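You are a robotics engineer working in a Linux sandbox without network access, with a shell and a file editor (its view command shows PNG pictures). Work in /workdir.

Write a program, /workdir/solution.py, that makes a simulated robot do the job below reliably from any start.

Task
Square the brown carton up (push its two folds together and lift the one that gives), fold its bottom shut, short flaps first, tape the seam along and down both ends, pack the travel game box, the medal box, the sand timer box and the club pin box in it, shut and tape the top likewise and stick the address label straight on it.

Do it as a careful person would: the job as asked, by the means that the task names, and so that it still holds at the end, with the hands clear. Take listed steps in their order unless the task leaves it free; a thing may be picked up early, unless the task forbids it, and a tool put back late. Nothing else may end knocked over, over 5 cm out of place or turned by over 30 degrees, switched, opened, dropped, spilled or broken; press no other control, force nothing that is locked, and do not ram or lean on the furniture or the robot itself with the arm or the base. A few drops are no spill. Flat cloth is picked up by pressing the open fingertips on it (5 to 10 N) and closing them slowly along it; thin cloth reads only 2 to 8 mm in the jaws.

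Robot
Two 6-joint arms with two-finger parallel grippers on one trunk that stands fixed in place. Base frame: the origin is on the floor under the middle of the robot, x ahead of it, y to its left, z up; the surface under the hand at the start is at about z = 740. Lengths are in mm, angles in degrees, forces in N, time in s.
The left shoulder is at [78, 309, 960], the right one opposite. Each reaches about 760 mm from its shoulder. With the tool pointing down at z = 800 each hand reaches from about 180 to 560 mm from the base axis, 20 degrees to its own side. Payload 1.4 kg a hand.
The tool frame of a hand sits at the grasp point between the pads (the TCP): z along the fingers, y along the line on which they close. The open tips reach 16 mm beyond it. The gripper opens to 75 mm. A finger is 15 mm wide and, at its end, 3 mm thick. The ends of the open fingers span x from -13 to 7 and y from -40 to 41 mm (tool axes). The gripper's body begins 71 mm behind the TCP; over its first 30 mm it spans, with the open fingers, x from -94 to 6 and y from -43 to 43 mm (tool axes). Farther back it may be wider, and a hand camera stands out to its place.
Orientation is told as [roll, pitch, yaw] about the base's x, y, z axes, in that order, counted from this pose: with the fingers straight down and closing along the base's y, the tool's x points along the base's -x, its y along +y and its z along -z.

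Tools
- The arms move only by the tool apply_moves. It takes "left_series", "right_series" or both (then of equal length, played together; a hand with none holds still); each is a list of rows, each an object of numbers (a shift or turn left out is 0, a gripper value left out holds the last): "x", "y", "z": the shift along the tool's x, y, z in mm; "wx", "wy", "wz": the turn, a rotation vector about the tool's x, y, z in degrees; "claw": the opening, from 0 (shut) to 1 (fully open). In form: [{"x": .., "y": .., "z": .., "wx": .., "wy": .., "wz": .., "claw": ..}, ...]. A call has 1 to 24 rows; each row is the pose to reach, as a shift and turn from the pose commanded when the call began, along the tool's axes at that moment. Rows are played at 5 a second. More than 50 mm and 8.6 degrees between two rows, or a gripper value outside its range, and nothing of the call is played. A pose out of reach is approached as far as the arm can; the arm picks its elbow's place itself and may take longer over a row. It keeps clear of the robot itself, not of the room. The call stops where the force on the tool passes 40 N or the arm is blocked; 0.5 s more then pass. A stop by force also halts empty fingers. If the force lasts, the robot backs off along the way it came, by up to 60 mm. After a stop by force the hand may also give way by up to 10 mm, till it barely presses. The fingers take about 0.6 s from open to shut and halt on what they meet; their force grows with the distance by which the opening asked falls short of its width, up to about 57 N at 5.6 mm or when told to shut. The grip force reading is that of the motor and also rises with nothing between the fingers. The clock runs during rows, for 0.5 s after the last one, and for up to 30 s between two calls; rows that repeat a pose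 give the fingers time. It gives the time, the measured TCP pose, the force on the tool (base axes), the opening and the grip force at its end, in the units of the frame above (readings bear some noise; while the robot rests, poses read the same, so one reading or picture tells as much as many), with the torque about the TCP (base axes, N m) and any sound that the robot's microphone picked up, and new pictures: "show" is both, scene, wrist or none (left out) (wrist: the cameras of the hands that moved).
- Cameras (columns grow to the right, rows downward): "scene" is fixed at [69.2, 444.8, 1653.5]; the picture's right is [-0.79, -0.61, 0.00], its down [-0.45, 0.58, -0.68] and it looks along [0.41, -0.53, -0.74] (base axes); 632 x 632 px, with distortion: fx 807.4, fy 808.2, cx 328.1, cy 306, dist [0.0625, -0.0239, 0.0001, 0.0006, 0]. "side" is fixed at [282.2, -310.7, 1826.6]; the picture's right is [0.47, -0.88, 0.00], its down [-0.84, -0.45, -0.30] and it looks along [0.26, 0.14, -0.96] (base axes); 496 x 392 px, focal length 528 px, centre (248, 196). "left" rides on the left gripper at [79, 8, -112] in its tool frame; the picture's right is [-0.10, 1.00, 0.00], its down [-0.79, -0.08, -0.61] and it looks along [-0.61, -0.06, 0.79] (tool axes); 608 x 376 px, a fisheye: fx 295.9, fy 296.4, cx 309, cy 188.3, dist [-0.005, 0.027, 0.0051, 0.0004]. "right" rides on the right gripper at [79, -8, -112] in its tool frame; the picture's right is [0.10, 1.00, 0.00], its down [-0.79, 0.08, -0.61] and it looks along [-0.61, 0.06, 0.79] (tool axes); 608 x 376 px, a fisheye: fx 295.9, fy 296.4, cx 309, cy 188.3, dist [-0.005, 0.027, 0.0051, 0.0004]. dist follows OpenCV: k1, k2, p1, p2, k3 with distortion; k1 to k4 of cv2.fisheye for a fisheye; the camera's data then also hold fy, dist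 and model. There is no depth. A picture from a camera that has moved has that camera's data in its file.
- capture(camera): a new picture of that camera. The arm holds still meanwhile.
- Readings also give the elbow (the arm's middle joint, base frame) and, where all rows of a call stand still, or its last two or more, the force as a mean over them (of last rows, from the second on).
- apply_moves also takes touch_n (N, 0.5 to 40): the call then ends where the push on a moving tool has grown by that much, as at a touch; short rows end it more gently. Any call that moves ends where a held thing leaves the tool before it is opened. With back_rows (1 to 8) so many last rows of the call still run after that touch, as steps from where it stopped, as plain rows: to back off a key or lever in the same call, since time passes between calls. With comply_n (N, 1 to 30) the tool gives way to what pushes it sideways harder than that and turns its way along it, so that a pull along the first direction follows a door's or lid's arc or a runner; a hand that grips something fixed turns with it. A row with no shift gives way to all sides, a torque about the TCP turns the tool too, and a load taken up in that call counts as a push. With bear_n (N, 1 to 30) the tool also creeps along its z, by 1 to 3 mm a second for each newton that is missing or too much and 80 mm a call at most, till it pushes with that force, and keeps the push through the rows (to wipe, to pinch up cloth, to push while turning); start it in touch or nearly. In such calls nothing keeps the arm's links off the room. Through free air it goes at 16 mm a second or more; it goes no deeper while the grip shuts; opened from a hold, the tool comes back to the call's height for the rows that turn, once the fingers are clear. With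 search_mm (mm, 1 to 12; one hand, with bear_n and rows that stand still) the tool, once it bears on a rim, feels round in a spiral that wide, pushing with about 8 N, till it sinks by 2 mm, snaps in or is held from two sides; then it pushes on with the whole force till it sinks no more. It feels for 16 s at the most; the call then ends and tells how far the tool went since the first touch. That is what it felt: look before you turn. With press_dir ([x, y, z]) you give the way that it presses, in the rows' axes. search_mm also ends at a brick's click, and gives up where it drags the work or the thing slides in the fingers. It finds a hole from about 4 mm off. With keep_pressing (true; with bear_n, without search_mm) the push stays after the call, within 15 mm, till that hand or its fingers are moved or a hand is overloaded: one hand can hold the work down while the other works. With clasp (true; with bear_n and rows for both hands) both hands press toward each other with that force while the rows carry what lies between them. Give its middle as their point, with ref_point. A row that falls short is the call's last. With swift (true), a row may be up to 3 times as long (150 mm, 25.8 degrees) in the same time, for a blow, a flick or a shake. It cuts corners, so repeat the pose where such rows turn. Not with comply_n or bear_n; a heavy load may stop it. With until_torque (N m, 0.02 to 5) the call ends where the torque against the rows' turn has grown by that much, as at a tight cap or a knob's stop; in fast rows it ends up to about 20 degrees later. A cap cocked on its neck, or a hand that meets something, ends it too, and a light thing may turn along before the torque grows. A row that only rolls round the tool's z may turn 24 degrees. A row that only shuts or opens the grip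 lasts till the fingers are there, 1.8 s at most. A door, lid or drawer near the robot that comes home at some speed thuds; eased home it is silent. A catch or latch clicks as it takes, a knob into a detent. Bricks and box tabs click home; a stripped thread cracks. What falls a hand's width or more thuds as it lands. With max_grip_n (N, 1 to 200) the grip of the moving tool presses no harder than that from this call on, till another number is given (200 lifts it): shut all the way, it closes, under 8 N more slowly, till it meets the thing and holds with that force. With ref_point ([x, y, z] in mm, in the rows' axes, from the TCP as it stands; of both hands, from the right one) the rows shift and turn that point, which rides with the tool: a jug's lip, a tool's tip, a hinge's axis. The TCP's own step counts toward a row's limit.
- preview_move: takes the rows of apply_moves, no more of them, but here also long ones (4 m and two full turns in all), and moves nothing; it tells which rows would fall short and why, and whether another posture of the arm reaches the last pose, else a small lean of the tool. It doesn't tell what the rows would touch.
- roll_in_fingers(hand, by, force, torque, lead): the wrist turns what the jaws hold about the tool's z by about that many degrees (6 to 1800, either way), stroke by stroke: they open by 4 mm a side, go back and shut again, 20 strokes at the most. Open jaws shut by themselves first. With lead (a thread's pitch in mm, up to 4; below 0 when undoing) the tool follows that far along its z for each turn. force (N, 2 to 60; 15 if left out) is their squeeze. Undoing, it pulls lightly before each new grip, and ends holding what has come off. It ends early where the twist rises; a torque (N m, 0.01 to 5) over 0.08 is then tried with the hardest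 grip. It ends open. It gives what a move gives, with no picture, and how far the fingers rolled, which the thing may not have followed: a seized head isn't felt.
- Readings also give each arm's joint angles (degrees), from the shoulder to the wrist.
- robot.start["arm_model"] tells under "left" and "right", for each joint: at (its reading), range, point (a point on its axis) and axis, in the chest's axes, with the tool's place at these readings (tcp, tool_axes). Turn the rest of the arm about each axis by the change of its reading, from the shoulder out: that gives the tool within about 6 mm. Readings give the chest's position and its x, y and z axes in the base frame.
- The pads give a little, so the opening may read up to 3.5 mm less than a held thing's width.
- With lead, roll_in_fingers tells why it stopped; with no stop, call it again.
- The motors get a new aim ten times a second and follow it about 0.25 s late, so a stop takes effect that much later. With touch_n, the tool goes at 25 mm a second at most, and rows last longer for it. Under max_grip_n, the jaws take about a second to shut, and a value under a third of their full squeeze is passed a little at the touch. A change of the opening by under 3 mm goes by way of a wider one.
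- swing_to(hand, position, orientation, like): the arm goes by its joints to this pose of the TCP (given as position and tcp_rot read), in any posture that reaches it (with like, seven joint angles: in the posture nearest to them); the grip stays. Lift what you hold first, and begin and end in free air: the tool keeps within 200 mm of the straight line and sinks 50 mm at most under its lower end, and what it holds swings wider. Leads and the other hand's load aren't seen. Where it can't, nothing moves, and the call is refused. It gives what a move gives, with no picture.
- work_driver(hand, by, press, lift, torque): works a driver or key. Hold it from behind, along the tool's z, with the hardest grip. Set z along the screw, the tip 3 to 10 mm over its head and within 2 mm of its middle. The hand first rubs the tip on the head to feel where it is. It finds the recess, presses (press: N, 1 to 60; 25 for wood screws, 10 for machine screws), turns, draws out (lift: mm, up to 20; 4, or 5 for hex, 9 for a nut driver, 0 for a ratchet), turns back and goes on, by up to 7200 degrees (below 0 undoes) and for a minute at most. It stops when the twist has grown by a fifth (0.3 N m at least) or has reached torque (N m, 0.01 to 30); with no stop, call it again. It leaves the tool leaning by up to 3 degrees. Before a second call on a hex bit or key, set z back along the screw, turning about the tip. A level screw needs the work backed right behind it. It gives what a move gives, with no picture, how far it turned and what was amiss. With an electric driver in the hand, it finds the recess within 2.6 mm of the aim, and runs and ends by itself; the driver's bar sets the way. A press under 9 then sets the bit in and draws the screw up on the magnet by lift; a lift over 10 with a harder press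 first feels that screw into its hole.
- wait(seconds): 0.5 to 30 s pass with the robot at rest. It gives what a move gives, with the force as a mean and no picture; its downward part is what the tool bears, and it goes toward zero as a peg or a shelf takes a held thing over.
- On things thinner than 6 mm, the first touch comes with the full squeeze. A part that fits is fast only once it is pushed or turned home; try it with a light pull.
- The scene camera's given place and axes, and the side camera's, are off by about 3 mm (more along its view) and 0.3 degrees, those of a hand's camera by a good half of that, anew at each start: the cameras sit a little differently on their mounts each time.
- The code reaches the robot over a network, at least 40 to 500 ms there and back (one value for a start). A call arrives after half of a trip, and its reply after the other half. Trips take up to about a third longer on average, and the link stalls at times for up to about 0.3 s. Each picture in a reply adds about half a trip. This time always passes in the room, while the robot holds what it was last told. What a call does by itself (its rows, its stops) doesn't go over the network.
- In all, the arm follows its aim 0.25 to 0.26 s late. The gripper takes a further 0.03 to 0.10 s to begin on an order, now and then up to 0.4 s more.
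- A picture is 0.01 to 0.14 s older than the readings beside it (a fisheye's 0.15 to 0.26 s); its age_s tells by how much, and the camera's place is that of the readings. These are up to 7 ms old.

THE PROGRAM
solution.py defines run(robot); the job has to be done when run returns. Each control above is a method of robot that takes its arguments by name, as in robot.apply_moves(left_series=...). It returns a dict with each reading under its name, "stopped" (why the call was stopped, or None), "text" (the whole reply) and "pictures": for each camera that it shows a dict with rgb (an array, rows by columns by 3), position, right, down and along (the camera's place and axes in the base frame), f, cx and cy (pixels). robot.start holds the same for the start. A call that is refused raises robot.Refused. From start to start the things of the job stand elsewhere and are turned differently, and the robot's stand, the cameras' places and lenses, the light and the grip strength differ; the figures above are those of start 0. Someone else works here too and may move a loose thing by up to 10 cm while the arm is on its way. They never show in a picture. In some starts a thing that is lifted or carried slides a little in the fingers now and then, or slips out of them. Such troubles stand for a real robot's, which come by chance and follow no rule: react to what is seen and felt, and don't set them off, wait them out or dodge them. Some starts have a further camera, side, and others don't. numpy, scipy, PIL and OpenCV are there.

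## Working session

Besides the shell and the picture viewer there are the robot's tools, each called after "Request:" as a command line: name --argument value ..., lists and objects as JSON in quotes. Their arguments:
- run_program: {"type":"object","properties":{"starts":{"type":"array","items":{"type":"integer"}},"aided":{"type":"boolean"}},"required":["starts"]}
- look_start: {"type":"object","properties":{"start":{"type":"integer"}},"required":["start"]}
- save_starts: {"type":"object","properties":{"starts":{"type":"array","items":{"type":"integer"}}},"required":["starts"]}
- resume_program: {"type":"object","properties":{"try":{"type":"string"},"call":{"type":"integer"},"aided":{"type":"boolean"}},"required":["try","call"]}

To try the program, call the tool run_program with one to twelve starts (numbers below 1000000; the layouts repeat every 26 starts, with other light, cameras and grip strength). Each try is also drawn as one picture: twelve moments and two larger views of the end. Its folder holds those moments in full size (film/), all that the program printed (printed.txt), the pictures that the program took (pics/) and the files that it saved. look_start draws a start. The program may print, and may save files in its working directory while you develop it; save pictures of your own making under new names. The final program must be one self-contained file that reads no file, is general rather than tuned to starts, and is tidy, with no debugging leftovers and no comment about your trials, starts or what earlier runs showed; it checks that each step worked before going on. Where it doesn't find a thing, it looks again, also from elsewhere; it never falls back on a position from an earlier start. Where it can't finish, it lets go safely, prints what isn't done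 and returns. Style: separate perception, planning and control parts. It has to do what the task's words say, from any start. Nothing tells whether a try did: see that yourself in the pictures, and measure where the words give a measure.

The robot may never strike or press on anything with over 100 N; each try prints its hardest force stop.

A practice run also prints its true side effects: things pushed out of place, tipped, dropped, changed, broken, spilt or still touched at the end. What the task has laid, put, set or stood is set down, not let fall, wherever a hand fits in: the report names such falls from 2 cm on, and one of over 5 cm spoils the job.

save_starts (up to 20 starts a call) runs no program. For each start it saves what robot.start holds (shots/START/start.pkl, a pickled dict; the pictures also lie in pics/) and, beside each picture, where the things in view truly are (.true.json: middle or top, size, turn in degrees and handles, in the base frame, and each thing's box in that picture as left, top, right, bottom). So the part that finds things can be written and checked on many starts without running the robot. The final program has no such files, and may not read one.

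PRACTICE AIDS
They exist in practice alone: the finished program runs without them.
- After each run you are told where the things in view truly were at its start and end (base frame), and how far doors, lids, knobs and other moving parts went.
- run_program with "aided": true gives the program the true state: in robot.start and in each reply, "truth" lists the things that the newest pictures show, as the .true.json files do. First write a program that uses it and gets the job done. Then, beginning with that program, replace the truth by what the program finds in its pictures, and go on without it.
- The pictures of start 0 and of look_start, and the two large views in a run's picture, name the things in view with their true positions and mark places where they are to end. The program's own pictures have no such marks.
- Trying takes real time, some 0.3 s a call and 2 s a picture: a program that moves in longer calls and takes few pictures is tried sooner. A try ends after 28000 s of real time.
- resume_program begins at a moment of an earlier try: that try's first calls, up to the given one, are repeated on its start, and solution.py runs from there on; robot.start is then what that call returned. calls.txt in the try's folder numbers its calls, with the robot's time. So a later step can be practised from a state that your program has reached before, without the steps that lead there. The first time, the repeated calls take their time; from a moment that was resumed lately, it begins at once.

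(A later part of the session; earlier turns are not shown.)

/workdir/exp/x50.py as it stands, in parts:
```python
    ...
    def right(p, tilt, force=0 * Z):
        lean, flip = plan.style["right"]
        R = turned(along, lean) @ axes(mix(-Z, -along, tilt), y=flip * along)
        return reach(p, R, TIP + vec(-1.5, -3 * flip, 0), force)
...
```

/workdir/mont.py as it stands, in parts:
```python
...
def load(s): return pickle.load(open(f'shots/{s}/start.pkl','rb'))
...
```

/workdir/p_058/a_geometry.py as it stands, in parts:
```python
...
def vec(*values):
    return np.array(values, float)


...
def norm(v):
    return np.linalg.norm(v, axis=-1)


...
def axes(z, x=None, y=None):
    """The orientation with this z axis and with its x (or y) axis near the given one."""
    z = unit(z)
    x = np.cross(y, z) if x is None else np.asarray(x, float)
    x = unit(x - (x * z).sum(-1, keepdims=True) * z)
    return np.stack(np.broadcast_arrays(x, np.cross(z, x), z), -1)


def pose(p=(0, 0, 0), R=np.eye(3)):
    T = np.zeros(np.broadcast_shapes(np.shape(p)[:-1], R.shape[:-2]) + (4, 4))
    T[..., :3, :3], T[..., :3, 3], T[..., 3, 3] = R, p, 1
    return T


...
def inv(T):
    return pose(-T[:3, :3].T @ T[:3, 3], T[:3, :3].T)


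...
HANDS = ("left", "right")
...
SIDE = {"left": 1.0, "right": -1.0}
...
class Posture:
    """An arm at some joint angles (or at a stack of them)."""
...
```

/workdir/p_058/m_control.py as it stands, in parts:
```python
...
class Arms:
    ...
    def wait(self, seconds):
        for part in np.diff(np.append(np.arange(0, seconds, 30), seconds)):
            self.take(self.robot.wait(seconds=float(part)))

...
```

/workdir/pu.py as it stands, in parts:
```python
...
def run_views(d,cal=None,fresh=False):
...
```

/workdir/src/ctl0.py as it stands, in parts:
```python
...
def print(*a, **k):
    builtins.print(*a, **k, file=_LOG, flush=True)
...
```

```bash
cd /workdir; cat > t1.py <<'E'
from pu import *
for run in ('059_start121','059_start113'):
  M=run_views(run); out=[]
  for m in M:
    if m['camera'] in HANDS:
        d=json.load(open(m['file'][:-4]+'.json')); c=m['camera']
        mount=inv(Posture(c,m['joints'][c]).tool)@pose(d['position'],axes(np.array(d['along']),x=np.array(d['right'])))
        e=mount[:3,3]-vec(79,8*SIDE[c],-112)
        out.append((m['n'],c[0],e.round(1),d.get('age_s')))
  print(run,len(out),np.percentile([norm(o[2]) for o in out],[10,50,90,100]))
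  for o in out:
    if norm(o[2])>3.5 or (run.endswith('121') and 28<o[0]<45): print('  ',o)
E
OMP_NUM_THREADS=1 timeout 100 python3 t1.py | cut -c1-220; grep -h "travel .* miss" runs/059_start1{07,09,13}/log.txt | awk '$NF>4' | head -20;  grep -h -E "truth .* seen" runs/059_start1{07,09,13}/log.txt | sed 's/array//g; s/  */ /g' | cut -c1-110 | head -40
```

```text
059_start121 54 [0.6 1.3 4.5 6.6]
   (29, 'r', array([-4.2, -3.1, -1.7]), 0.212)
   (30, 'r', array([-2.2, -1.3, -0. ]), 0.211)
   (37, 'r', array([ 3.3,  0.1, -0.8]), 0.212)
   (43, 'r', array([-1.8,  0.2, -4.6]), 0.22)
   (60, 'r', array([4.1, 1.4, 5. ]), 0.2)
   (95, 'r', array([-3.1, -0.1, -4.1]), 0.205)
   (127, 'r', array([-3.1, -0.5, -4.4]), 0.19)
   (191, 'r', array([-4.4, -2.9, -3.1]), 0.187)
059_start113 161 [0.5 1.  1.5 2.8]
[36] truth ['[290.0, 185.0, 804.0] 90.0'] seen (([300.2, 182.9, 803.3]), ([0.5, 0. , 0.2, 1. ]), ([-0. , -0.8,
[56] truth ['[389.0, 241.0, 801.0] -89.0'] seen (([399.9, 238.9, 800. ]), ([ 0.4, -0.2, 0.1, 1. ]), ([-0.4, -0
[75] truth ['[310.0, 319.0, 803.0] -89.0'] seen (([321.2, 319.8, 801.5]), ([ 1.3, -0.1, 0.4, 1. ]), ([-0.1, -0
[170] truth ['[409.0, 361.0, 803.0] 121.0'] seen (([420.5, 360.7, 802.5]), ([ 0.7, -0. , 0.4, 1. ]), ([-0.1, -
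[407] truth [] seen (([ 529.9, -521.4, 815.3]), ([-0., 0., 0., 1.]), ([ 0., 0., -0.]))
[442] truth [] seen (([ 520.9, -519.4, 817.9]), ([ 0.2, -0.7, -1.6, 1. ]), ([-0.2, -0.6, 1.2]))
[445] truth [] seen (([ 539.6, -383.4, 1003.4]), ([ 0.3, 0.1, -0.5, 1. ]), ([-0. , 0.5, 0.2]))
[450] truth [] seen (([ 508.1, -349. , 1089.9]), ([ 0.4, -0.1, -0.7, 1. ]), ([-0.1, 0.1, 0.5]))
[466] truth [] seen (([ 367.4, -183.1, 1077.7]), ([ 0.4, -0.1, 0.1, 1. ]), ([-0. , 0.1, 0. ]))
[469] truth [] seen (([ 278.8, -78.2, 1063.2]), ([ 0. , 0.7, -0.2, 1. ]), ([ 0.1, -0.2, -0.1]))
[487] truth [] seen (([ 519.9, -520.7, 814.9]), ([-0.3, -0. , -0.8, 1. ]), ([-0.3, -0.2, -0. ]))
[581] truth ['[309.0, 40.0, 802.0] 135.0'] seen (([317.2, 40. , 802.1]), ([0.2, 0.6, 0.6, 1. ]), ([-0. , -0.6,
[609] truth ['[397.0, -221.0, 960.0] -46.0'] seen (([ 405.6, -224.4, 957.4]), ([-0.8, -0.2, 0.9, 1. ]), ([-0.2
[634] truth ['[313.0, -3.0, 799.0] -180.0'] seen (([319.6, -3.7, 798.6]), ([ 0.7, 0.4, -0. , 1. ]), ([0.1, 0.6
[662] truth ['[401.0, -224.0, 961.0] 134.0'] seen (([ 407.7, -226.8, 956.8]), ([ 0.3, -0.1, 0.8, 1. ]), ([ 0.1
[687] truth ['[289.0, 61.0, 800.0] -89.0'] seen (([297.3, 59.5, 800. ]), ([ 0.4, 0.1, -0. , 1. ]), ([-0. , 0.3
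[710] truth ['[396.0, -221.0, 958.0] 134.0'] seen (([ 403.5, -224.6, 953.6]), ([ 0.3, -0.3, 1.4, 1. ]), ([-0. 
[736] truth ['[325.0, 42.0, 798.0] -60.0'] seen (([333.3, 40.8, 797.3]), ([-0.2, 0.2, -0.5, 1. ]), ([-0. , 0.5
[764] truth ['[397.0, -223.0, 954.0] 134.0'] seen (([ 405.4, -226.4, 950.8]), ([-0.1, 0. , 0.5, 1. ]), ([ 0.1,
[948] truth [] seen (([ 518.6, -520. , 819.7]), ([ 0.1, 0.1, -1.1, 1. ]), ([ 0.1, -0.1, 0.5]))
[951] truth [] seen (([ 563.1, -369.5, 931. ]), ([ 0.3, -0.4, -0.8, 1. ]), ([0.1, 0.5, 0.6]))
[958] truth [] seen (([ 532.1, -341.6, 1018.1]), ([ 0.2, -0.5, -0.8, 1. ]), ([-0.3, 0.2, 0.9]))
[974] truth [] seen (([ 384.1, -180.4, 1006.9]), ([ 0., -0., 0., 1.]), ([0.1, 0.2, 0. ]))
[977] truth [] seen (([290. , -81.6, 992.4]), ([ 0. , -0.1, -0.3, 1. ]), ([-0.2, -0.2, 0.3]))
[995] truth [] seen (([ 516.9, -519.2, 811. ]), ([-0. , 0.5, -0.8, 1. ]), ([-0.2, -0.3, -0.4]))
[1015] truth [] seen (([ 577.6, -517.2, 810. ]), ([-0.2, -0.4, -0.7, 1. ]), ([-0.4, 1.3, -0.3]))
[36] truth ['[438.0, 262.0, 800.0] -60.0'] seen (([439.9, 260.6, 797.8]), ([0. , 0.5, 0.4, 1. ]), ([-0.2, -0.7
[338] truth [] seen (([ 529.9, -520.3, 815.4]), ([-0.3, -0.1, -0.7, 1. ]), ([ 0. , 1.1, -0. ]))
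[403] truth [] seen (([ 531.1, -515.4, 819.5]), ([ 0. , -1.1, -0.9, 1. ]), ([-0.3, -0.2, 1.3]))
[406] truth [] seen (([ 540.2, -389. , 1003.2]), ([0.1, 0.3, 0. , 1. ]), ([ 0.1, -0.2, -0.4]))
[413] truth [] seen (([ 516.5, -357.8, 1087.4]), ([-0.2, -0.4, -0.1, 1. ]), ([-0.1, -0.1, 0.3]))
[429] truth [] seen (([ 367.9, -189.9, 1077.7]), ([ 0., -0., 0., 1.]), ([-0., 0., 0.]))
[432] truth [] seen (([ 282.7, -91.7, 1062.2]), ([0.3, 0.2, 0.2, 1. ]), ([-0. , -0.1, 0.2]))
[450] truth [] seen (([ 527.2, -517.6, 813.8]), ([-0.1, -0.5, -1.5, 1. ]), ([-0.3, -1.1, 0.3]))
[541] truth ['[359.0, 2.0, 803.0] 61.0'] seen (([358.3, 0.3, 798.3]), ([0.2, 0.1, 1. , 1. ]), ([-0.1, -0.4, 0.
[581] truth ['[376.0, 27.0, 799.0] 135.0'] seen (([377.3, 22. , 797.9]), ([-0.6, 0.4, 0.6, 1. ]), ([-0.2, 0.2,
[608] truth ['[409.0, -218.0, 958.0] -46.0'] seen (([ 405.9, -221.3, 955.2]), ([ 0.5, -0. , 0.7, 1. ]), ([-0. 
[632] truth ['[361.0, 39.0, 800.0] -45.0'] seen (([359.9, 37.3, 798.1]), ([0.3, 0.6, 0.4, 1. ]), ([-0.1, -0.6,
[660] truth ['[410.0, -215.0, 955.0] 134.0'] seen (([ 407.7, -219.9, 953.7]), ([ 0.2, -0.1, 0.1, 1. ]), ([-0. 
[684] truth ['[361.0, 20.0, 804.0] 0.0'] seen (([359.7, 18.4, 801. ]), ([1. , 0.3, 0.5, 1. ]), ([-0. , 0. , 0.
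```

```bash
cd /workdir; cat > solution.py <<'E'
import numpy as np
def run(robot):
    def show(r): print(round(r["time"],2), r["right_position"], r["right_tcp_rot"], r["right_joint angles"], r["right_wrist_force"], r["right_width"])
    print(robot.start["text"][:900]); show(robot.start)
    for _ in range(3): show(robot.capture(camera="scene"))
    for _ in range(3): show(robot.wait(seconds=0.5))
E
ls runs/059_start121/ runs/059_start121/pics | head -30
```

```text
runs/059_start121/:
calls.txt
film
film.png
log.txt
pics
printed.txt
solution.py
steps.pkl
views.pkl

runs/059_start121/pics:
000_left.json
000_left.png
000_right.json
000_right.png
000_scene.json
000_scene.png
000_side.json
000_side.png
003_scene.json
003_scene.png
004_side.json
004_side.png
005_left.json
005_left.png
006_right.json
006_right.png
010_left.json
010_left.png
```

Request:
resume_program --try "059_start121" --call 46

```text
start 121: the program crashed; ended at 94 s after 1 calls; force stops 0; side effects: prize travel game is still touched; picture: runs/060_start121/film.png
truly, at the start (base frame, mm): brown carton middle [479.0, -260.0, 742.0], turned -77.0 degrees; travel game box middle [538.0, -31.0, 757.0], turned -86.0 degrees; brown carton inside top [436.0, -270.0, 818.0], turned -77.0 degrees; medal box middle [439.0, 6.0, 753.0], turned -177.0 degrees; sand timer box middle [490.0, 120.0, 757.0], turned 35.0 degrees; club pin box middle [371.0, -101.0, 752.0], turned 2.0 degrees; address label middle [640.0, 64.0, 815.0], turned -69.0 degrees; brown carton left bottom flap middle [388.0, -244.0, 748.0], turned to 0.0 degrees (shut 90.0, open 0.0); brown carton front bottom flap middle [392.0, -279.0, 742.0], turned to 0.0 degrees (shut 90.0, open 0.0); brown carton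 left wall middle [471.0, -225.0, 748.0], turned to 2.0 degrees (shut 90.0, open 0.0); brown carton back bottom flap middle [426.0, -426.0, 751.0], turned to 0.0 degrees (shut 90.0, open 0.0); brown carton right bottom flap middle [437.0, -459.0, 744.0], turned to -0.0 degrees (shut 90.0, open 0.0); brown carton back wall middle [512.0, -406.0, 751.0], turned to 178.0 degrees (shut 90.0, open 0.0); brown carton left top flap middle [554.0, -207.0, 748.0], turned to 0.0 degrees (shut 90.0, open 0.0); brown carton front top flap middle [566.0, -240.0, 742.0], turned to 0.0 degrees (shut 90.0, open 0.0); brown carton right wall middle [520.0, -440.0, 744.0], turned to 2.0 degrees (shut 90.0, open 0.0)
truly, at the end (base frame, mm): brown carton middle [479.0, -260.0, 742.0], turned -77.0 degrees; travel game box middle [218.0, -359.0, 928.0], turned 166.0 degrees; brown carton inside top [436.0, -270.0, 818.0], turned -77.0 degrees; medal box middle [439.0, 6.0, 753.0], turned -177.0 degrees; sand timer box middle [490.0, 120.0, 757.0], turned 35.0 degrees; club pin box middle [371.0, -101.0, 752.0], turned 2.0 degrees; address label middle [640.0, 64.0, 815.0], turned -69.0 degrees; brown carton front bottom flap middle [392.0, -279.0, 742.0], turned to 0.0 degrees (shut 90.0, open 0.0); brown carton left bottom flap middle [388.0, -244.0, 748.0], turned to 0.0 degrees (shut 90.0, open 0.0); brown carton back bottom flap middle [426.0, -426.0, 751.0], turned to 0.0 degrees (shut 90.0, open 0.0); brown carton right bottom flap middle [437.0, -459.0, 744.0], turned to -0.0 degrees (shut 90.0, open 0.0); brown carton left wall middle [471.0, -225.0, 748.0], turned to 2.0 degrees (shut 90.0, open 0.0); brown carton back wall middle [512.0, -406.0, 751.0], turned to 178.0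 degrees (shut 90.0, open 0.0); brown carton right wall middle [520.0, -440.0, 744.0], turned to 2.0 degrees (shut 90.0, open 0.0); brown carton left top flap middle [554.0, -207.0, 748.0], turned to 0.0 degrees (shut 90.0, open 0.0); brown carton front top flap middle [566.0, -240.0, 742.0], turned to 0.0 degrees (shut 90.0, open 0.0)
truly, parts that move: brown carton left bottom flap turns from 90 (shut) to 0 (open) degrees: 0 at the start, 0 to 0 on the way, 0 at the end; brown carton front bottom flap turns from 90 (shut) to 0 (open) degrees: 0 at the start, 0 to 0 on the way, 0 at the end; brown carton left wall turns from 90 (shut) to 0 (open) degrees: 2 at the start, 2 to 2 on the way, 2 at the end; brown carton back bottom flap turns from 90 (shut) to 0 (open) degrees: 0 at the start, 0 to 0 on the way, 0 at the end; brown carton right bottom flap turns from 90 (shut) to 0 (open) degrees: -0 at the start, -0 to -0 on the way, -0 at the end; brown carton back wall turns from 90 (shut) to 0 (open) degrees: 178 at the start, 178 to 178 on the way, 178 at the end; brown carton left top flap turns from 90 (shut) to 0 (open) degrees: 0 at the start, 0 to 0 on the way, 0 at the end; brown carton front top flap turns from 90 (shut) to 0 (open) degrees: 0 at the start, 0 to 0 on the way, 0 at the end
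time: 94.0
left_position: [240.6, 345.9, 1064.1]
left_tcp_rot: [0.7, -24.4, 14.4]
left_wrist_force: [-0.9, -0.4, -1.2]
left_torque: [0.02, -0.01, 0.01]
left_width: 0.0
left_gripper_force: 44.5
left_joint angles: [-13.5, -27.4, 0.0, 106.1, 76.9, 91.1, 0.9]
left_elbow: [-39.1, 276.1, 1194.2]
right_position: [256.8, -361.6, 1051.1]
right_tcp_rot: [-4.4, -29.3, -11.0]
right_wrist_force: [13.5, -5.0, 18.1]
right_torque: [1.35, 4.32, 0.35]
right_width: 51.6
right_gripper_force: 29.5
right_joint angles: [-14.6, -29.3, 0.0, 111.8, 68.0, 92.6, -3.2]
right_elbow: [-46.0, -272.1, 1190.0]
right joints allow a turn about the tool's z of: [130.0, -130.0]
chest position: [0.0, 0.1, 960.0]
chest axes: [[1.0, 0.0, 0.0], [0.0, 1.0, 0.0], [0.0, 0.0, 1.0]]
94.0 [256.8, -361.6, 1051.1] [-4.4, -29.3, -11.0] [-14.6, -29.3, 0.0, 111.8, 68.0, 92.6, -3.2] [13.5, -5.0, 18.1] 51.6
Traceback (most recent call last):
  File "solution.py", line 5, in run
    for _ in range(3): show(robot.capture(camera="scene"))
                       ~~~~^^^^^^^^^^^^^^^^^^^^^^^^^^^^^^^
  File "solution.py", line 3, in show
    def show(r): print(round(r["time"],2), r["right_position"], r["right_tcp_rot"], r["right_joint angles"], r["right_wrist_force"], r["right_width"])
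                             ~^^^^^^^^
KeyError: 'time'
```

```bash
cd /workdir; cat > solution.py <<'E'
import numpy as np
def run(robot):
    def show(r): print(round(r["time"],2), r["right_position"], r["right_tcp_rot"], r["right_joint angles"], r["right_wrist_force"], r["right_width"])
    show(robot.start)
    for _ in range(9): show(robot.wait(seconds=0.5))
    for _ in range(3): show(robot.wait(seconds=3.1))
E
```

```text
(no output)
```

Request:
resume_program --try "059_start121" --call 46

```text
start 121: the program ran to its end; ended at 116 s after 12 calls; force stops 0; side effects: prize travel game is still touched; picture: runs/061_start121/film.png
truly, at the start (base frame, mm): brown carton middle [479.0, -260.0, 742.0], turned -77.0 degrees; travel game box middle [538.0, -31.0, 757.0], turned -86.0 degrees; brown carton inside top [436.0, -270.0, 818.0], turned -77.0 degrees; medal box middle [439.0, 6.0, 753.0], turned -177.0 degrees; sand timer box middle [490.0, 120.0, 757.0], turned 35.0 degrees; club pin box middle [371.0, -101.0, 752.0], turned 2.0 degrees; address label middle [640.0, 64.0, 815.0], turned -69.0 degrees; brown carton left bottom flap middle [388.0, -244.0, 748.0], turned to 0.0 degrees (shut 90.0, open 0.0); brown carton front bottom flap middle [392.0, -279.0, 742.0], turned to 0.0 degrees (shut 90.0, open 0.0); brown carton left wall middle [471.0, -225.0, 748.0], turned to 2.0 degrees (shut 90.0, open 0.0); brown carton back bottom flap middle [426.0, -426.0, 751.0], turned to 0.0 degrees (shut 90.0, open 0.0); brown carton right bottom flap middle [437.0, -459.0, 744.0], turned to -0.0 degrees (shut 90.0, open 0.0); brown carton back wall middle [512.0, -406.0, 751.0], turned to 178.0 degrees (shut 90.0,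 open 0.0); brown carton left top flap middle [554.0, -207.0, 748.0], turned to 0.0 degrees (shut 90.0, open 0.0); brown carton front top flap middle [566.0, -240.0, 742.0], turned to 0.0 degrees (shut 90.0, open 0.0); brown carton right wall middle [520.0, -440.0, 744.0], turned to 2.0 degrees (shut 90.0, open 0.0)
truly, at the end (base frame, mm): brown carton middle [479.0, -260.0, 742.0], turned -77.0 degrees; travel game box middle [226.0, -359.0, 1019.0], turned 165.0 degrees; brown carton inside top [436.0, -270.0, 818.0], turned -77.0 degrees; medal box middle [439.0, 6.0, 753.0], turned -177.0 degrees; sand timer box middle [490.0, 120.0, 757.0], turned 35.0 degrees; club pin box middle [371.0, -101.0, 752.0], turned 2.0 degrees; address label middle [640.0, 64.0, 815.0], turned -69.0 degrees; brown carton front bottom flap middle [392.0, -279.0, 742.0], turned to 0.0 degrees (shut 90.0, open 0.0); brown carton left bottom flap middle [388.0, -244.0, 748.0], turned to 0.0 degrees (shut 90.0, open 0.0); brown carton back bottom flap middle [426.0, -426.0, 751.0], turned to 0.0 degrees (shut 90.0, open 0.0); brown carton right bottom flap middle [437.0, -459.0, 744.0], turned to -0.0 degrees (shut 90.0, open 0.0); brown carton left wall middle [471.0, -225.0, 748.0], turned to 2.0 degrees (shut 90.0, open 0.0); brown carton back wall middle [512.0, -406.0, 751.0], turned to 178.0 degrees (shut 90.0, open 0.0); brown carton right wall middle [520.0, -440.0, 744.0], turned to 2.0 degrees (shut 90.0, open 0.0)
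truly, parts that move: brown carton left bottom flap turns from 90 (shut) to 0 (open) degrees: 0 at the start, 0 to 0 on the way, 0 at the end; brown carton front bottom flap turns from 90 (shut) to 0 (open) degrees: 0 at the start, 0 to 0 on the way, 0 at the end; brown carton left wall turns from 90 (shut) to 0 (open) degrees: 2 at the start, 2 to 2 on the way, 2 at the end; brown carton back bottom flap turns from 90 (shut) to 0 (open) degrees: 0 at the start, 0 to 0 on the way, 0 at the end; brown carton right bottom flap turns from 90 (shut) to 0 (open) degrees: -0 at the start, -0 to -0 on the way, -0 at the end; brown carton back wall turns from 90 (shut) to 0 (open) degrees: 178 at the start, 178 to 178 on the way, 178 at the end; brown carton left top flap turns from 90 (shut) to 0 (open) degrees: 0 at the start, 0 to 0 on the way, 0 at the end; brown carton front top flap turns from 90 (shut) to 0 (open) degrees: 0 at the start, 0 to 0 on the way, 0 at the end
94.0 [256.6, -361.4, 1051.9] [-4.4, -29.6, -11.0] [-14.6, -29.5, 0.0, 111.8, 67.9, 92.6, -3.2] [13.5, -4.9, 18.7] 51.6
95.2 [233.3, -353.1, 1018.7] [-2.5, -20.8, -13.0] [-15.0, -28.7, 0.0, 117.0, 70.8, 91.8, -1.8] [-1.0, 0.6, -5.2] 51.6
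96.3 [223.8, -350.5, 1016.9] [-2.3, -18.5, -13.3] [-15.0, -28.7, 0.0, 117.0, 73.1, 91.8, -1.6] [-1.1, 1.1, -6.2] 51.6
97.5 [223.2, -350.3, 1016.7] [-2.3, -18.3, -13.3] [-15.0, -28.7, 0.0, 117.1, 73.2, 91.8, -1.6] [-1.8, 0.3, -5.9] 51.6
98.6 [223.5, -350.6, 1019.1] [-2.3, -18.6, -13.3] [-15.0, -28.7, 0.0, 116.6, 73.4, 91.8, -1.6] [-0.9, 1.1, -5.7] 51.6
99.8 [223.6, -350.6, 1019.2] [-2.3, -18.6, -13.3] [-15.0, -28.7, 0.0, 116.6, 73.4, 91.8, -1.6] [-1.4, -0.3, -5.4] 51.6
100.9 [223.6, -350.6, 1019.4] [-2.3, -18.7, -13.3] [-15.0, -28.7, 0.0, 116.5, 73.4, 91.8, -1.6] [-0.5, 0.7, -5.2] 51.6
102.2 [223.7, -350.6, 1019.6] [-2.3, -18.7, -13.3] [-15.0, -28.7, 0.0, 116.5, 73.4, 91.8, -1.6] [-0.8, 1.1, -4.5] 51.6
103.4 [224.0, -350.7, 1019.4] [-2.3, -18.7, -13.3] [-15.0, -28.7, 0.0, 116.5, 73.4, 91.8, -1.6] [-1.7, 0.7, -5.3] 51.6
104.6 [224.1, -350.7, 1019.6] [-2.3, -18.7, -13.3] [-15.0, -28.7, 0.0, 116.4, 73.4, 91.7, -1.6] [-0.7, 0.2, -4.7] 51.6
108.3 [224.3, -350.6, 1020.0] [-2.3, -18.8, -13.3] [-15.0, -28.7, 0.0, 116.3, 73.4, 91.7, -1.6] [-0.6, -0.2, -5.2] 51.6
112.1 [224.5, -350.6, 1020.4] [-2.3, -18.9, -13.4] [-15.0, -28.7, 0.0, 116.3, 73.5, 91.7, -1.6] [-0.8, 0.2, -4.3] 51.6
115.8 [224.8, -350.5, 1020.9] [-2.2, -19.0, -13.4] [-15.0, -28.7, 0.0, 116.2, 73.5, 91.7, -1.6] [0.0, 0.1, -4.2] 51.6
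```

```bash
cd /workdir; for d in runs/05[5-9]_start*; do echo -n "$d: "; grep -h "travel .* miss" $d/log.txt | sed 's/[][]/ /g' | awk '{m=sqrt($5*$5+$6*$6+$7*$7); n++; if (m>14) printf "[%s %s %d,%d,%d %s] ", $1,$3,$5,$6,$7,$8} END {print n}'; done; grep -n "WEIGHT" p/b_things.py
cat > solution.py <<'E'
import numpy as np
def run(robot):
    for _ in range(12):
        p=robot.capture(camera="right")["pictures"]["right"]; print(np.round(p["position"]), np.round(p["along"],2))
E
```

```text
runs/055_start27: 
runs/055_start28: [343 right -12,-3,-20 4.8] [344 left 5,-10,13 5.6] [359 left 11,-11,30 5.1] [369 left 11,-11,30 5.1] 5
runs/055_start32: 
runs/055_start42: 1
runs/056_start52: 
runs/056_start62: 4
runs/056_start70: 8
runs/056_start75: 2
runs/057_start78: 2
runs/057_start84: [407 right -13,18,-21 7.7] 4
runs/057_start86: [406 left 5,-8,13 1.7] 1
runs/057_start99: 
runs/058_start104: 2
runs/058_start110: 7
runs/058_start119: 5
runs/058_start125: [972 right 28,-17,-9 5.4] [976 right 32,-20,-1 5.2] [996 right 26,-19,-11 4.9] [1002 right 33,-21,-12 4.4] 6
runs/059_start107: 1
runs/059_start109: 1
runs/059_start113: 1
runs/059_start121: [46 right -30,14,-31 10.8] 12
11:    WEIGHT, MASS_CENTRE = 0.6, np.zeros(3)
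198:    HEIGHT, HANDLE_WIDTH, HANDLE_HEIGHT, WEIGHT, MASS_CENTRE = 29.0, 22.0, 32.0, 4.2, vec(20, 0, 0)
```

Request:
resume_program --try "059_start121" --call 46

```text
start 121: the program ran to its end; ended at 97 s after 12 calls; force stops 0; side effects: prize travel game is still touched; picture: runs/062_start121/film.png
truly, at the start (base frame, mm): brown carton middle [479.0, -260.0, 742.0], turned -77.0 degrees; travel game box middle [538.0, -31.0, 757.0], turned -86.0 degrees; brown carton inside top [436.0, -270.0, 818.0], turned -77.0 degrees; medal box middle [439.0, 6.0, 753.0], turned -177.0 degrees; sand timer box middle [490.0, 120.0, 757.0], turned 35.0 degrees; club pin box middle [371.0, -101.0, 752.0], turned 2.0 degrees; address label middle [640.0, 64.0, 815.0], turned -69.0 degrees; brown carton left bottom flap middle [388.0, -244.0, 748.0], turned to 0.0 degrees (shut 90.0, open 0.0); brown carton front bottom flap middle [392.0, -279.0, 742.0], turned to 0.0 degrees (shut 90.0, open 0.0); brown carton left wall middle [471.0, -225.0, 748.0], turned to 2.0 degrees (shut 90.0, open 0.0); brown carton back bottom flap middle [426.0, -426.0, 751.0], turned to 0.0 degrees (shut 90.0, open 0.0); brown carton right bottom flap middle [437.0, -459.0, 744.0], turned to -0.0 degrees (shut 90.0, open 0.0); brown carton back wall middle [512.0, -406.0, 751.0], turned to 178.0 degrees (shut 90.0, open 0.0); brown carton left top flap middle [554.0, -207.0, 748.0], turned to 0.0 degrees (shut 90.0, open 0.0); brown carton front top flap middle [566.0, -240.0, 742.0], turned to 0.0 degrees (shut 90.0, open 0.0); brown carton right wall middle [520.0, -440.0, 744.0], turned to 2.0 degrees (shut 90.0, open 0.0)
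truly, at the end (base frame, mm): brown carton middle [479.0, -260.0, 742.0], turned -77.0 degrees; travel game box middle [201.0, -351.0, 972.0], turned 165.0 degrees; brown carton inside top [436.0, -270.0, 818.0], turned -77.0 degrees; medal box middle [439.0, 6.0, 753.0], turned -177.0 degrees; sand timer box middle [490.0, 120.0, 757.0], turned 35.0 degrees; club pin box middle [371.0, -101.0, 752.0], turned 2.0 degrees; address label middle [640.0, 64.0, 815.0], turned -69.0 degrees; brown carton front bottom flap middle [392.0, -279.0, 742.0], turned to 0.0 degrees (shut 90.0, open 0.0); brown carton left bottom flap middle [388.0, -244.0, 748.0], turned to 0.0 degrees (shut 90.0, open 0.0); brown carton back bottom flap middle [426.0, -426.0, 751.0], turned to 0.0 degrees (shut 90.0, open 0.0); brown carton right bottom flap middle [437.0, -459.0, 744.0], turned to -0.0 degrees (shut 90.0, open 0.0); brown carton left wall middle [471.0, -225.0, 748.0], turned to 2.0 degrees (shut 90.0, open 0.0); brown carton back wall middle [512.0, -406.0, 751.0], turned to 178.0 degrees (shut 90.0, open 0.0); brown carton right wall middle [520.0, -440.0, 744.0], turned to 2.0 degrees (shut 90.0, open 0.0); brown carton left top flap middle [554.0, -207.0, 748.0], turned to 0.0 degrees (shut 90.0, open 0.0)
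truly, parts that move: brown carton left bottom flap turns from 90 (shut) to 0 (open) degrees: 0 at the start, 0 to 0 on the way, 0 at the end; brown carton front bottom flap turns from 90 (shut) to 0 (open) degrees: 0 at the start, 0 to 0 on the way, 0 at the end; brown carton left wall turns from 90 (shut) to 0 (open) degrees: 2 at the start, 2 to 2 on the way, 2 at the end; brown carton back bottom flap turns from 90 (shut) to 0 (open) degrees: 0 at the start, 0 to 0 on the way, 0 at the end; brown carton right bottom flap turns from 90 (shut) to 0 (open) degrees: -0 at the start, -0 to -0 on the way, -0 at the end; brown carton back wall turns from 90 (shut) to 0 (open) degrees: 178 at the start, 178 to 178 on the way, 178 at the end; brown carton left top flap turns from 90 (shut) to 0 (open) degrees: 0 at the start, 0 to 0 on the way, 0 at the end; brown carton front top flap turns from 90 (shut) to 0 (open) degrees: 0 at the start, 0 to 0 on the way, 0 at the end
[ 137. -338. 1106.] [ 0.9  -0.17 -0.4 ]
[ 140. -339. 1101.] [ 0.9  -0.17 -0.4 ]
[ 141. -339. 1096.] [ 0.9  -0.17 -0.4 ]
[ 138. -337. 1095.] [ 0.89 -0.17 -0.43]
[ 126. -332. 1096.] [ 0.85 -0.17 -0.5 ]
[ 119. -330. 1098.] [ 0.83 -0.17 -0.54]
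[ 117. -329. 1098.] [ 0.82 -0.16 -0.55]
[ 116. -329. 1099.] [ 0.82 -0.16 -0.56]
[ 115. -329. 1100.] [ 0.81 -0.16 -0.56]
[ 115. -328. 1099.] [ 0.81 -0.16 -0.56]
[ 115. -328. 1099.] [ 0.81 -0.16 -0.56]
[ 115. -328. 1100.] [ 0.81 -0.16 -0.56]
```

```bash
cd /workdir; cat > t1.py <<'E'
from pu import *
F=sorted(glob.glob('runs/062_start121/pics/*right.png'))[-12:]
show([cv2.imread(f) for f in F],4,0.5)
E
python3 t1.py
```

```text
(no output)
```

View /workdir/view/a.jpg

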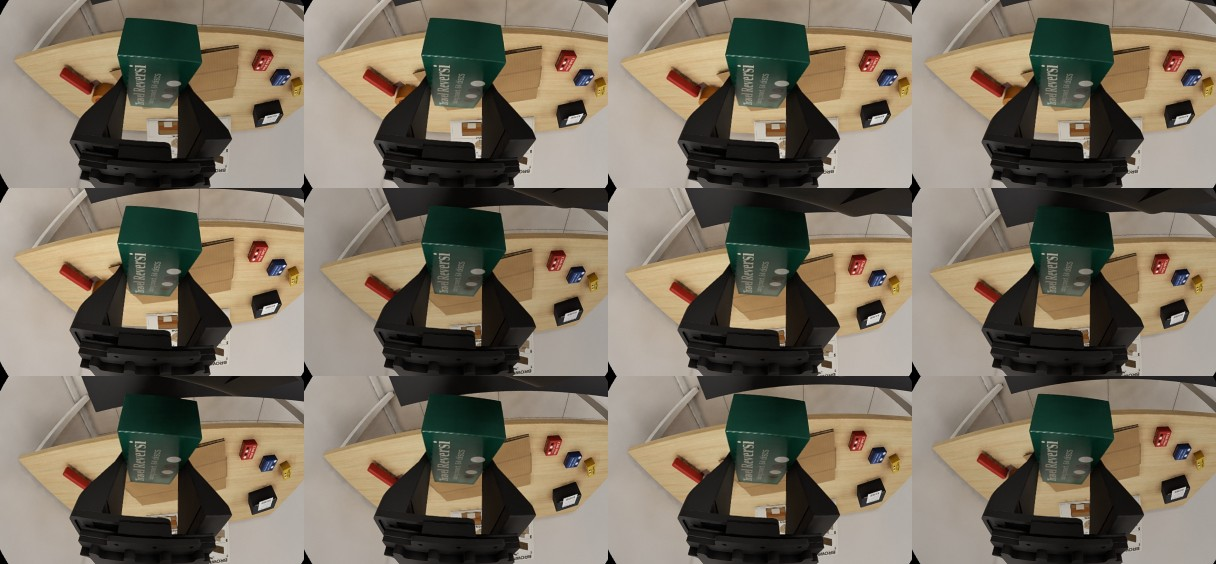

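```bash
cd /workdir; grep -E "square|rise|place|backed|over|TROUBLE|learnt|truth" runs/059_start107/log.txt | awk -F'[][]' '$2>88 && $2<215' | sed 's/array//g; s/  */ /g' | cut -c1-190 | head -44; echo; grep -E "square|rise|place|backed|over|TROUBLE|learnt|truth" runs/059_start109/log.txt | awk -F'[][]' '$2>55 && $2<135' | sed 's/array//g; s/  */ /g' | cut -c1-190; echo; grep -E "  square|rise" runs/059_start113/log.txt runs/058*/log.txt | sed 's/array//g; s/  */ /g' | cut -c1-190
```

```text
[89] truth [ 453.5 -189. 746.5] -91.0 fbf0 ftf0 kbf0 ktf0 kw178 lbf0 ltf0 lw2 rbf0 rw2
[89] learnt [ 459.7 -189.8 746.1] -91.7 0.94 []
[97] truth [ 440.5 -188.5 746.5] -83.0 fbf0 kbf0 ktf0 kw178 lbf0 lw2 rbf0 rtf0 rw2
[97] learnt [ 445.5 -188.6 746.1] -83.8 0.87 []
[97] place (([ 405., -220.]), -50) (([ 405., -175.]), -95) (([ 445.5, -188.6]), -84) (([ 445.5, -188.6]), -84)
[102] truth [ 440.5 -188.5 746.5] -83.0 fbf0 ftf0 kbf0 ktf0 kw178 lbf0 ltf0 lw2 rbf0 rw2
[102] learnt [ 445.4 -194.5 746.1] -83.5 0.94 []
[105] rise [np.float64(-4.2), np.float64(-3.4)] {'right': (np.float64(10.0), np.float64(-1.0)), 'left': (np.float64(5.0), np.float64(-1.0))}
[113] square 0 (([ -8.2, 47.7, -24.4]), ([-0.6, 1.5, 0.8])) (([ 21.7, -55.6, 9. ]), ([ 0.1, 0.2, -0.4]))
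[113] TROUBLE square:2608 the left fingers have slid over the fold
[122] truth [ 439.5 -176.5 746.5] -83.0 fbf0 ftf0 kbf0 kw178 lbf0 ltf0 lw2 rbf0 rw2
[122] learnt [ 445.4 -177.4 747.5] -83.4 0.93 [3]
[122] place (([ 405., -220.]), -50) (([ 405., -175.]), -95) (([ 445.4, -177.4]), -83) (([ 445.4, -177.4]), -83)
[127] truth [ 439.5 -176.5 746.5] -83.0 fbf0 ftf0 kbf0 ktf0 kw178 lbf0 ltf0 lw2 rbf0 rw2
[127] learnt [ 444.8 -178.7 747.5] -83.4 0.95 []
[130] rise [np.float64(-0.6), np.float64(-0.6)] {'right': (np.float64(10.0), np.float64(-1.0)), 'left': (np.float64(5.0), np.float64(-1.0))}
[137] square 0 (([ -6.7, 45.1, -24.4]), ([0.1, 0.6, 0.5])) (([ 22.2, -54.5, 10.1]), ([-0. , -0.1, 0.9]))
[137] TROUBLE square:2608 the left fingers have slid over the fold
[146] truth [ 439. -165.5 746.5] -84.0 fbf0 ftf0 kbf0 kw178 lbf0 ltf0 lw2 rbf0 rtf0 rw2
[146] learnt [ 445.6 -169.1 746.5] -84.1 0.89 [2]
[146] place (([ 405., -220.]), -50) (([ 405., -175.]), -95) (([ 425.6, -149.1]), -82) (([ 425.6, -149.1]), -82)
[150] truth ['[315.0, 130.0, 757.0] 91.0']
[150] learnt [325.5 127.5 757. ] 90.7 0.96 []
[150] TROUBLE square:2574 > lay_out:2510 > clear:2485 > shift:2469 > carry:2465 > pick:2395 > approach:2384 the travel game box has moved
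[159] truth [ 439. -165.5 746.5] -84.0 fbf0 ftf0 kbf0 kw178 lbf0 ltf0 lw2 rbf0 rtf0 rw2
[159] learnt [ 445.1 -166.9 747.2] -83.8 0.89 [3]
[159] place (([ 405., -220.]), -50) (([ 405., -175.]), -95) (([ 425.1, -146.9]), -82) (([ 425.1, -146.9]), -82)
[162] truth ['[315.0, 130.0, 757.0] 91.0']
[162] learnt [325.5 128.9 757. ] 90.8 0.98 []
[170] truth ['[409.0, 361.0, 803.0] 121.0'] seen (([420.5, 360.7, 802.5]), ([ 0.7, -0. , 0.4, 1. ]), ([-0.1, -0.6, 0. ]))
[178] truth ['[405.0, 359.0, 757.0] 121.0']
[178] learnt [416.2 357.2 757. ] 120.1 1.00 []
[183] truth [ 439. -165.5 746.5] -84.0 fbf0 ftf0 kbf0 ktf0 kw178 lbf0 ltf0 lw2 rbf0 rw2
[183] learnt [ 445.5 -166.2 747.2] -84.4 0.94 []
[190] truth [ 422. -146. 746.5] -83.0 fbf0 ftf0 kbf0 kw178 lbf0 ltf0 lw2 rbf0 rw2
[190] learnt [ 428.1 -146.7 747.2] -83.4 0.93 []
[190] place (([ 405., -220.]), -50) (([ 405., -175.]), -95) (([ 428.1, -146.7]), -83) (([ 428.1, -146.7]), -83)
[195] truth [ 422. -146. 746.5] -83.0 fbf0 kbf0 ktf0 kw178 lbf0 ltf0 lw2 rbf0 rtf0 rw2
[195] learnt [ 428.7 -150.3 747.2] -83.3 0.93 []
[198] rise [np.float64(-1.2), np.float64(-0.5)] {'right': (np.float64(15.0), np.float64(-1.0)), 'left': (np.float64(0.0), np.float64(-1.0))}
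[207] square 0 (([-2.3, 1.1, -0.5]), ([ 1.5, -11. , -3.4])) (([ 0.6, -2.2, 2. ]), ([-1.4, 10.3, -3.4]))
[208] backed (([-2.3, -1.1, 2.5]), ([-0.2, -0.5, -2.8])) (([ 1. , 12.6, -3.6]), ([-0.4, 2.9, -5.2]))
[210] over [ 3.2 6.4 -14.1] [ 1.4 1.3 -6.8]

[56] truth [ 510. -172. 746.5] -81.0 fbf0 ftf0 kbf0 ktf0 kw178 lbf0 ltf0 lw2
[56] learnt [ 505.9 -174.6 746.1] -80.9 0.90 []
[56] place (([ 405., -220.]), -50) (([ 405., -175.]), -95) (([ 505.9, -174.6]), -81) (([ 505.9, -174.6]), -81)
[61] truth [ 510. -172. 746.5] -81.0 fbf0 ftf0 kbf0 ktf0 kw178 lbf0 ltf0 lw2 rbf0 rtf0 rw2
[61] learnt [ 506.1 -174.1 746.1] -80.4 0.94 []
[64] rise [np.float64(-3.0), np.float64(-2.9)] {'right': (np.float64(15.0), np.float64(-1.0)), 'left': (np.float64(0.0), np.float64(-1.0))}
[73] square 0 (([ 1.4, 1.8, -0.9]), ([ 2.1, -10.3, -2.6])) (([-0.1, 13.5, 6.8]), ([-2.7, 12.5, -1.2]))
[82] square -2 (([ 1.1, 1.8, -1.1]), ([ 2.3, -11.6, -3.3])) (([-3.3, 13. , 5.2]), ([-2.6, 13.5, -2.6]))
[90] square 1.5 (([ 0.7, 2.6, -1.5]), ([ 2.5, -12.6, -3.5])) (([-3.9, 10.9, 5.4]), ([-2.8, 14.5, -3.1]))
[91] TROUBLE square:2613 the carton does not open
[100] truth [ 507.5 -168. 746.5] -81.0 fbf0 ftf0 kbf0 ktf0 kw178 lbf0 ltf0 lw2 rbf0 rw2
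[100] learnt [ 503.6 -170.8 746.2] -81.1 0.95 [2]
[100] place (([ 405., -220.]), -50) (([ 405., -175.]), -95) (([ 503.6, -170.8]), -81) (([ 503.6, -170.8]), -81)
[105] truth [ 507.5 -168. 746.5] -81.0 fbf0 ftf0 kbf0 ktf0 kw178 lbf0 ltf0 lw2 rbf0 rtf0 rw2
[105] learnt [ 505. -173.3 746.2] -80.5 0.91 []
[107] rise [np.float64(-0.7), np.float64(-0.9)] {'right': (np.float64(15.0), np.float64(-1.0)), 'left': (np.float64(0.0), np.float64(-1.0))}
[116] square 0 (([ 1.1, 0.8, -1.1]), ([ 2.1, -10.5, -3. ])) (([-1.4, -7.7, -4.1]), ([-1.6, 9.4, -4.5]))
[117] backed (([-0.2, -2. , 1.2]), ([-0.2, -0.4, -3.3])) (([-2.3, 2. , -4.5]), ([-0.3, 1.2, -4.5]))
[119] over [ -3.3 3.1 -17.5] [ 0.3 1. -6.4]
[128] truth [ 495.5 -102.5 818.5] -80.0 kbf0 ktf0 kw88 lbf0 ltf0 lw92 rbf0 rtf0 rw92
[128] learnt [ 492.5 -103.8 818.5] -79.7 0.81 [91]
[134] truth [ 495.5 -102.5 818.5] -80.0 fbf0 ftf0 kbf0 kw88 lbf0 ltf0 lw92 rbf0 rtf0 rw92
[134] learnt [ 495.1 -105.2 818.4] -79.7 0.86 []

runs/059_start113/log.txt:[98] rise [np.float64(-2.5), np.float64(-2.0)] {'right': (np.float64(15.0), np.float64(-1.0)), 'left': (np.float64(15.0), np.float64(-1.0))}
runs/059_start113/log.txt:[107] square 0 (([ 3.5, 2.1, -1. ]), ([ 0.6, -10.5, -3.5])) (([ 6.2, -10.1, 3.1]), ([ 0. , 9.4, -3.1]))
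runs/058_start104/log.txt:[78] rise [np.float64(-4.0), np.float64(-4.1)] {'right': (np.float64(30.0), np.float64(-1.0)), 'left': (np.float64(20.0), np.float64(-1.0))}
runs/058_start104/log.txt:[87] square 0 (([ 3.7, 2.9, -1.7]), ([ 0.3, -10.9, -3.9])) (([ 4. , 14.8, 4.8]), ([ 0.4, 13.1, -2.2]))
runs/058_start104/log.txt:[96] square -2 (([ 3.8, 3.7, -2.8]), ([ -0.3, -11.1, -3.1])) (([ 4.3, 14.8, 3.9]), ([ 0.6, 14.3, -2.9]))
runs/058_start104/log.txt:[139] rise [np.float64(-0.3), np.float64(-0.5)] {'right': (np.float64(20.0), np.float64(-1.0)), 'left': (np.float64(20.0), np.float64(-1.0))}
runs/058_start104/log.txt:[148] square 0 (([ 2.9, 0.9, -1.8]), ([ -0.1, -10.3, -3. ])) (([ 3.6, 14. , 4.5]), ([ 1. , 12.9, -2.9]))
runs/058_start104/log.txt:[157] square -2 (([ 2.6, 0.1, -2.4]), ([ -0.1, -11.5, -3.4])) (([ 6.9, 12.6, 5.5]), ([ 0.9, 13.9, -2.1]))
runs/058_start104/log.txt:[166] square 1.5 (([ 33.3, 66.1, -28. ]), ([0.1, 0.9, 0.3])) (([ 23.1, -84.9, 17.5]), ([-0.1, -0. , -0.2]))
runs/058_start104/log.txt:[199] rise [np.float64(-0.1), np.float64(-0.6)] {'right': (np.float64(20.0), np.float64(-1.0)), 'left': (np.float64(20.0), np.float64(-1.0))}
runs/058_start104/log.txt:[208] square 0 (([ 3.8, -0.4, -2.2]), ([ 0.2, -10.7, -3.1])) (([ 0. , -4.1, 1. ]), ([ 0.7, 9.8, -4. ]))
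runs/058_start110/log.txt:[95] rise [np.float64(-9.0), np.float64(-1.6)] {'right': (np.float64(15.0), np.float64(-1.0)), 'left': (np.float64(5.0), np.float64(-1.0))}
runs/058_start110/log.txt:[103] square 0 (([-0.3, 2.6, 0.4]), ([ -1.4, -10.3, -2.7])) (([ 0.1, -2.6, 2.7]), ([ 1.4, 9.7, -3. ]))
runs/058_start119/log.txt:[117] rise [np.float64(-0.5), np.float64(-1.8)] {'right': (np.float64(15.0), np.float64(-1.0)), 'left': (np.float64(0.0), np.float64(-1.0))}
runs/058_start119/log.txt:[124] square 0 (([ 1.9, 2.3, -0.9]), ([ 0.8, -10.9, -3.5])) (([ 2.1, -3.1, 1.4]), ([ 0. , 9.9, -4.7]))
runs/058_start125/log.txt:[132] rise [np.float64(-3.9), np.float64(-3.5)] {'right': (np.float64(10.0), np.float64(-1.0)), 'left': (np.float64(0.0), np.float64(-1.0))}
runs/058_start125/log.txt:[141] square 0 (([-0.3, 0.8, -0.8]), ([ 1.4, -10.5, -3.2])) (([-4. , 14.2, 2.7]), ([-1.4, 13.1, -2.9]))
runs/058_start125/log.txt:[150] square -2 (([-0.8, 1.5, -1. ]), ([ 1.5, -11.6, -3.2])) (([ 2.9, -3.8, -2. ]), ([-1.2, 11.2, -4.3]))
```

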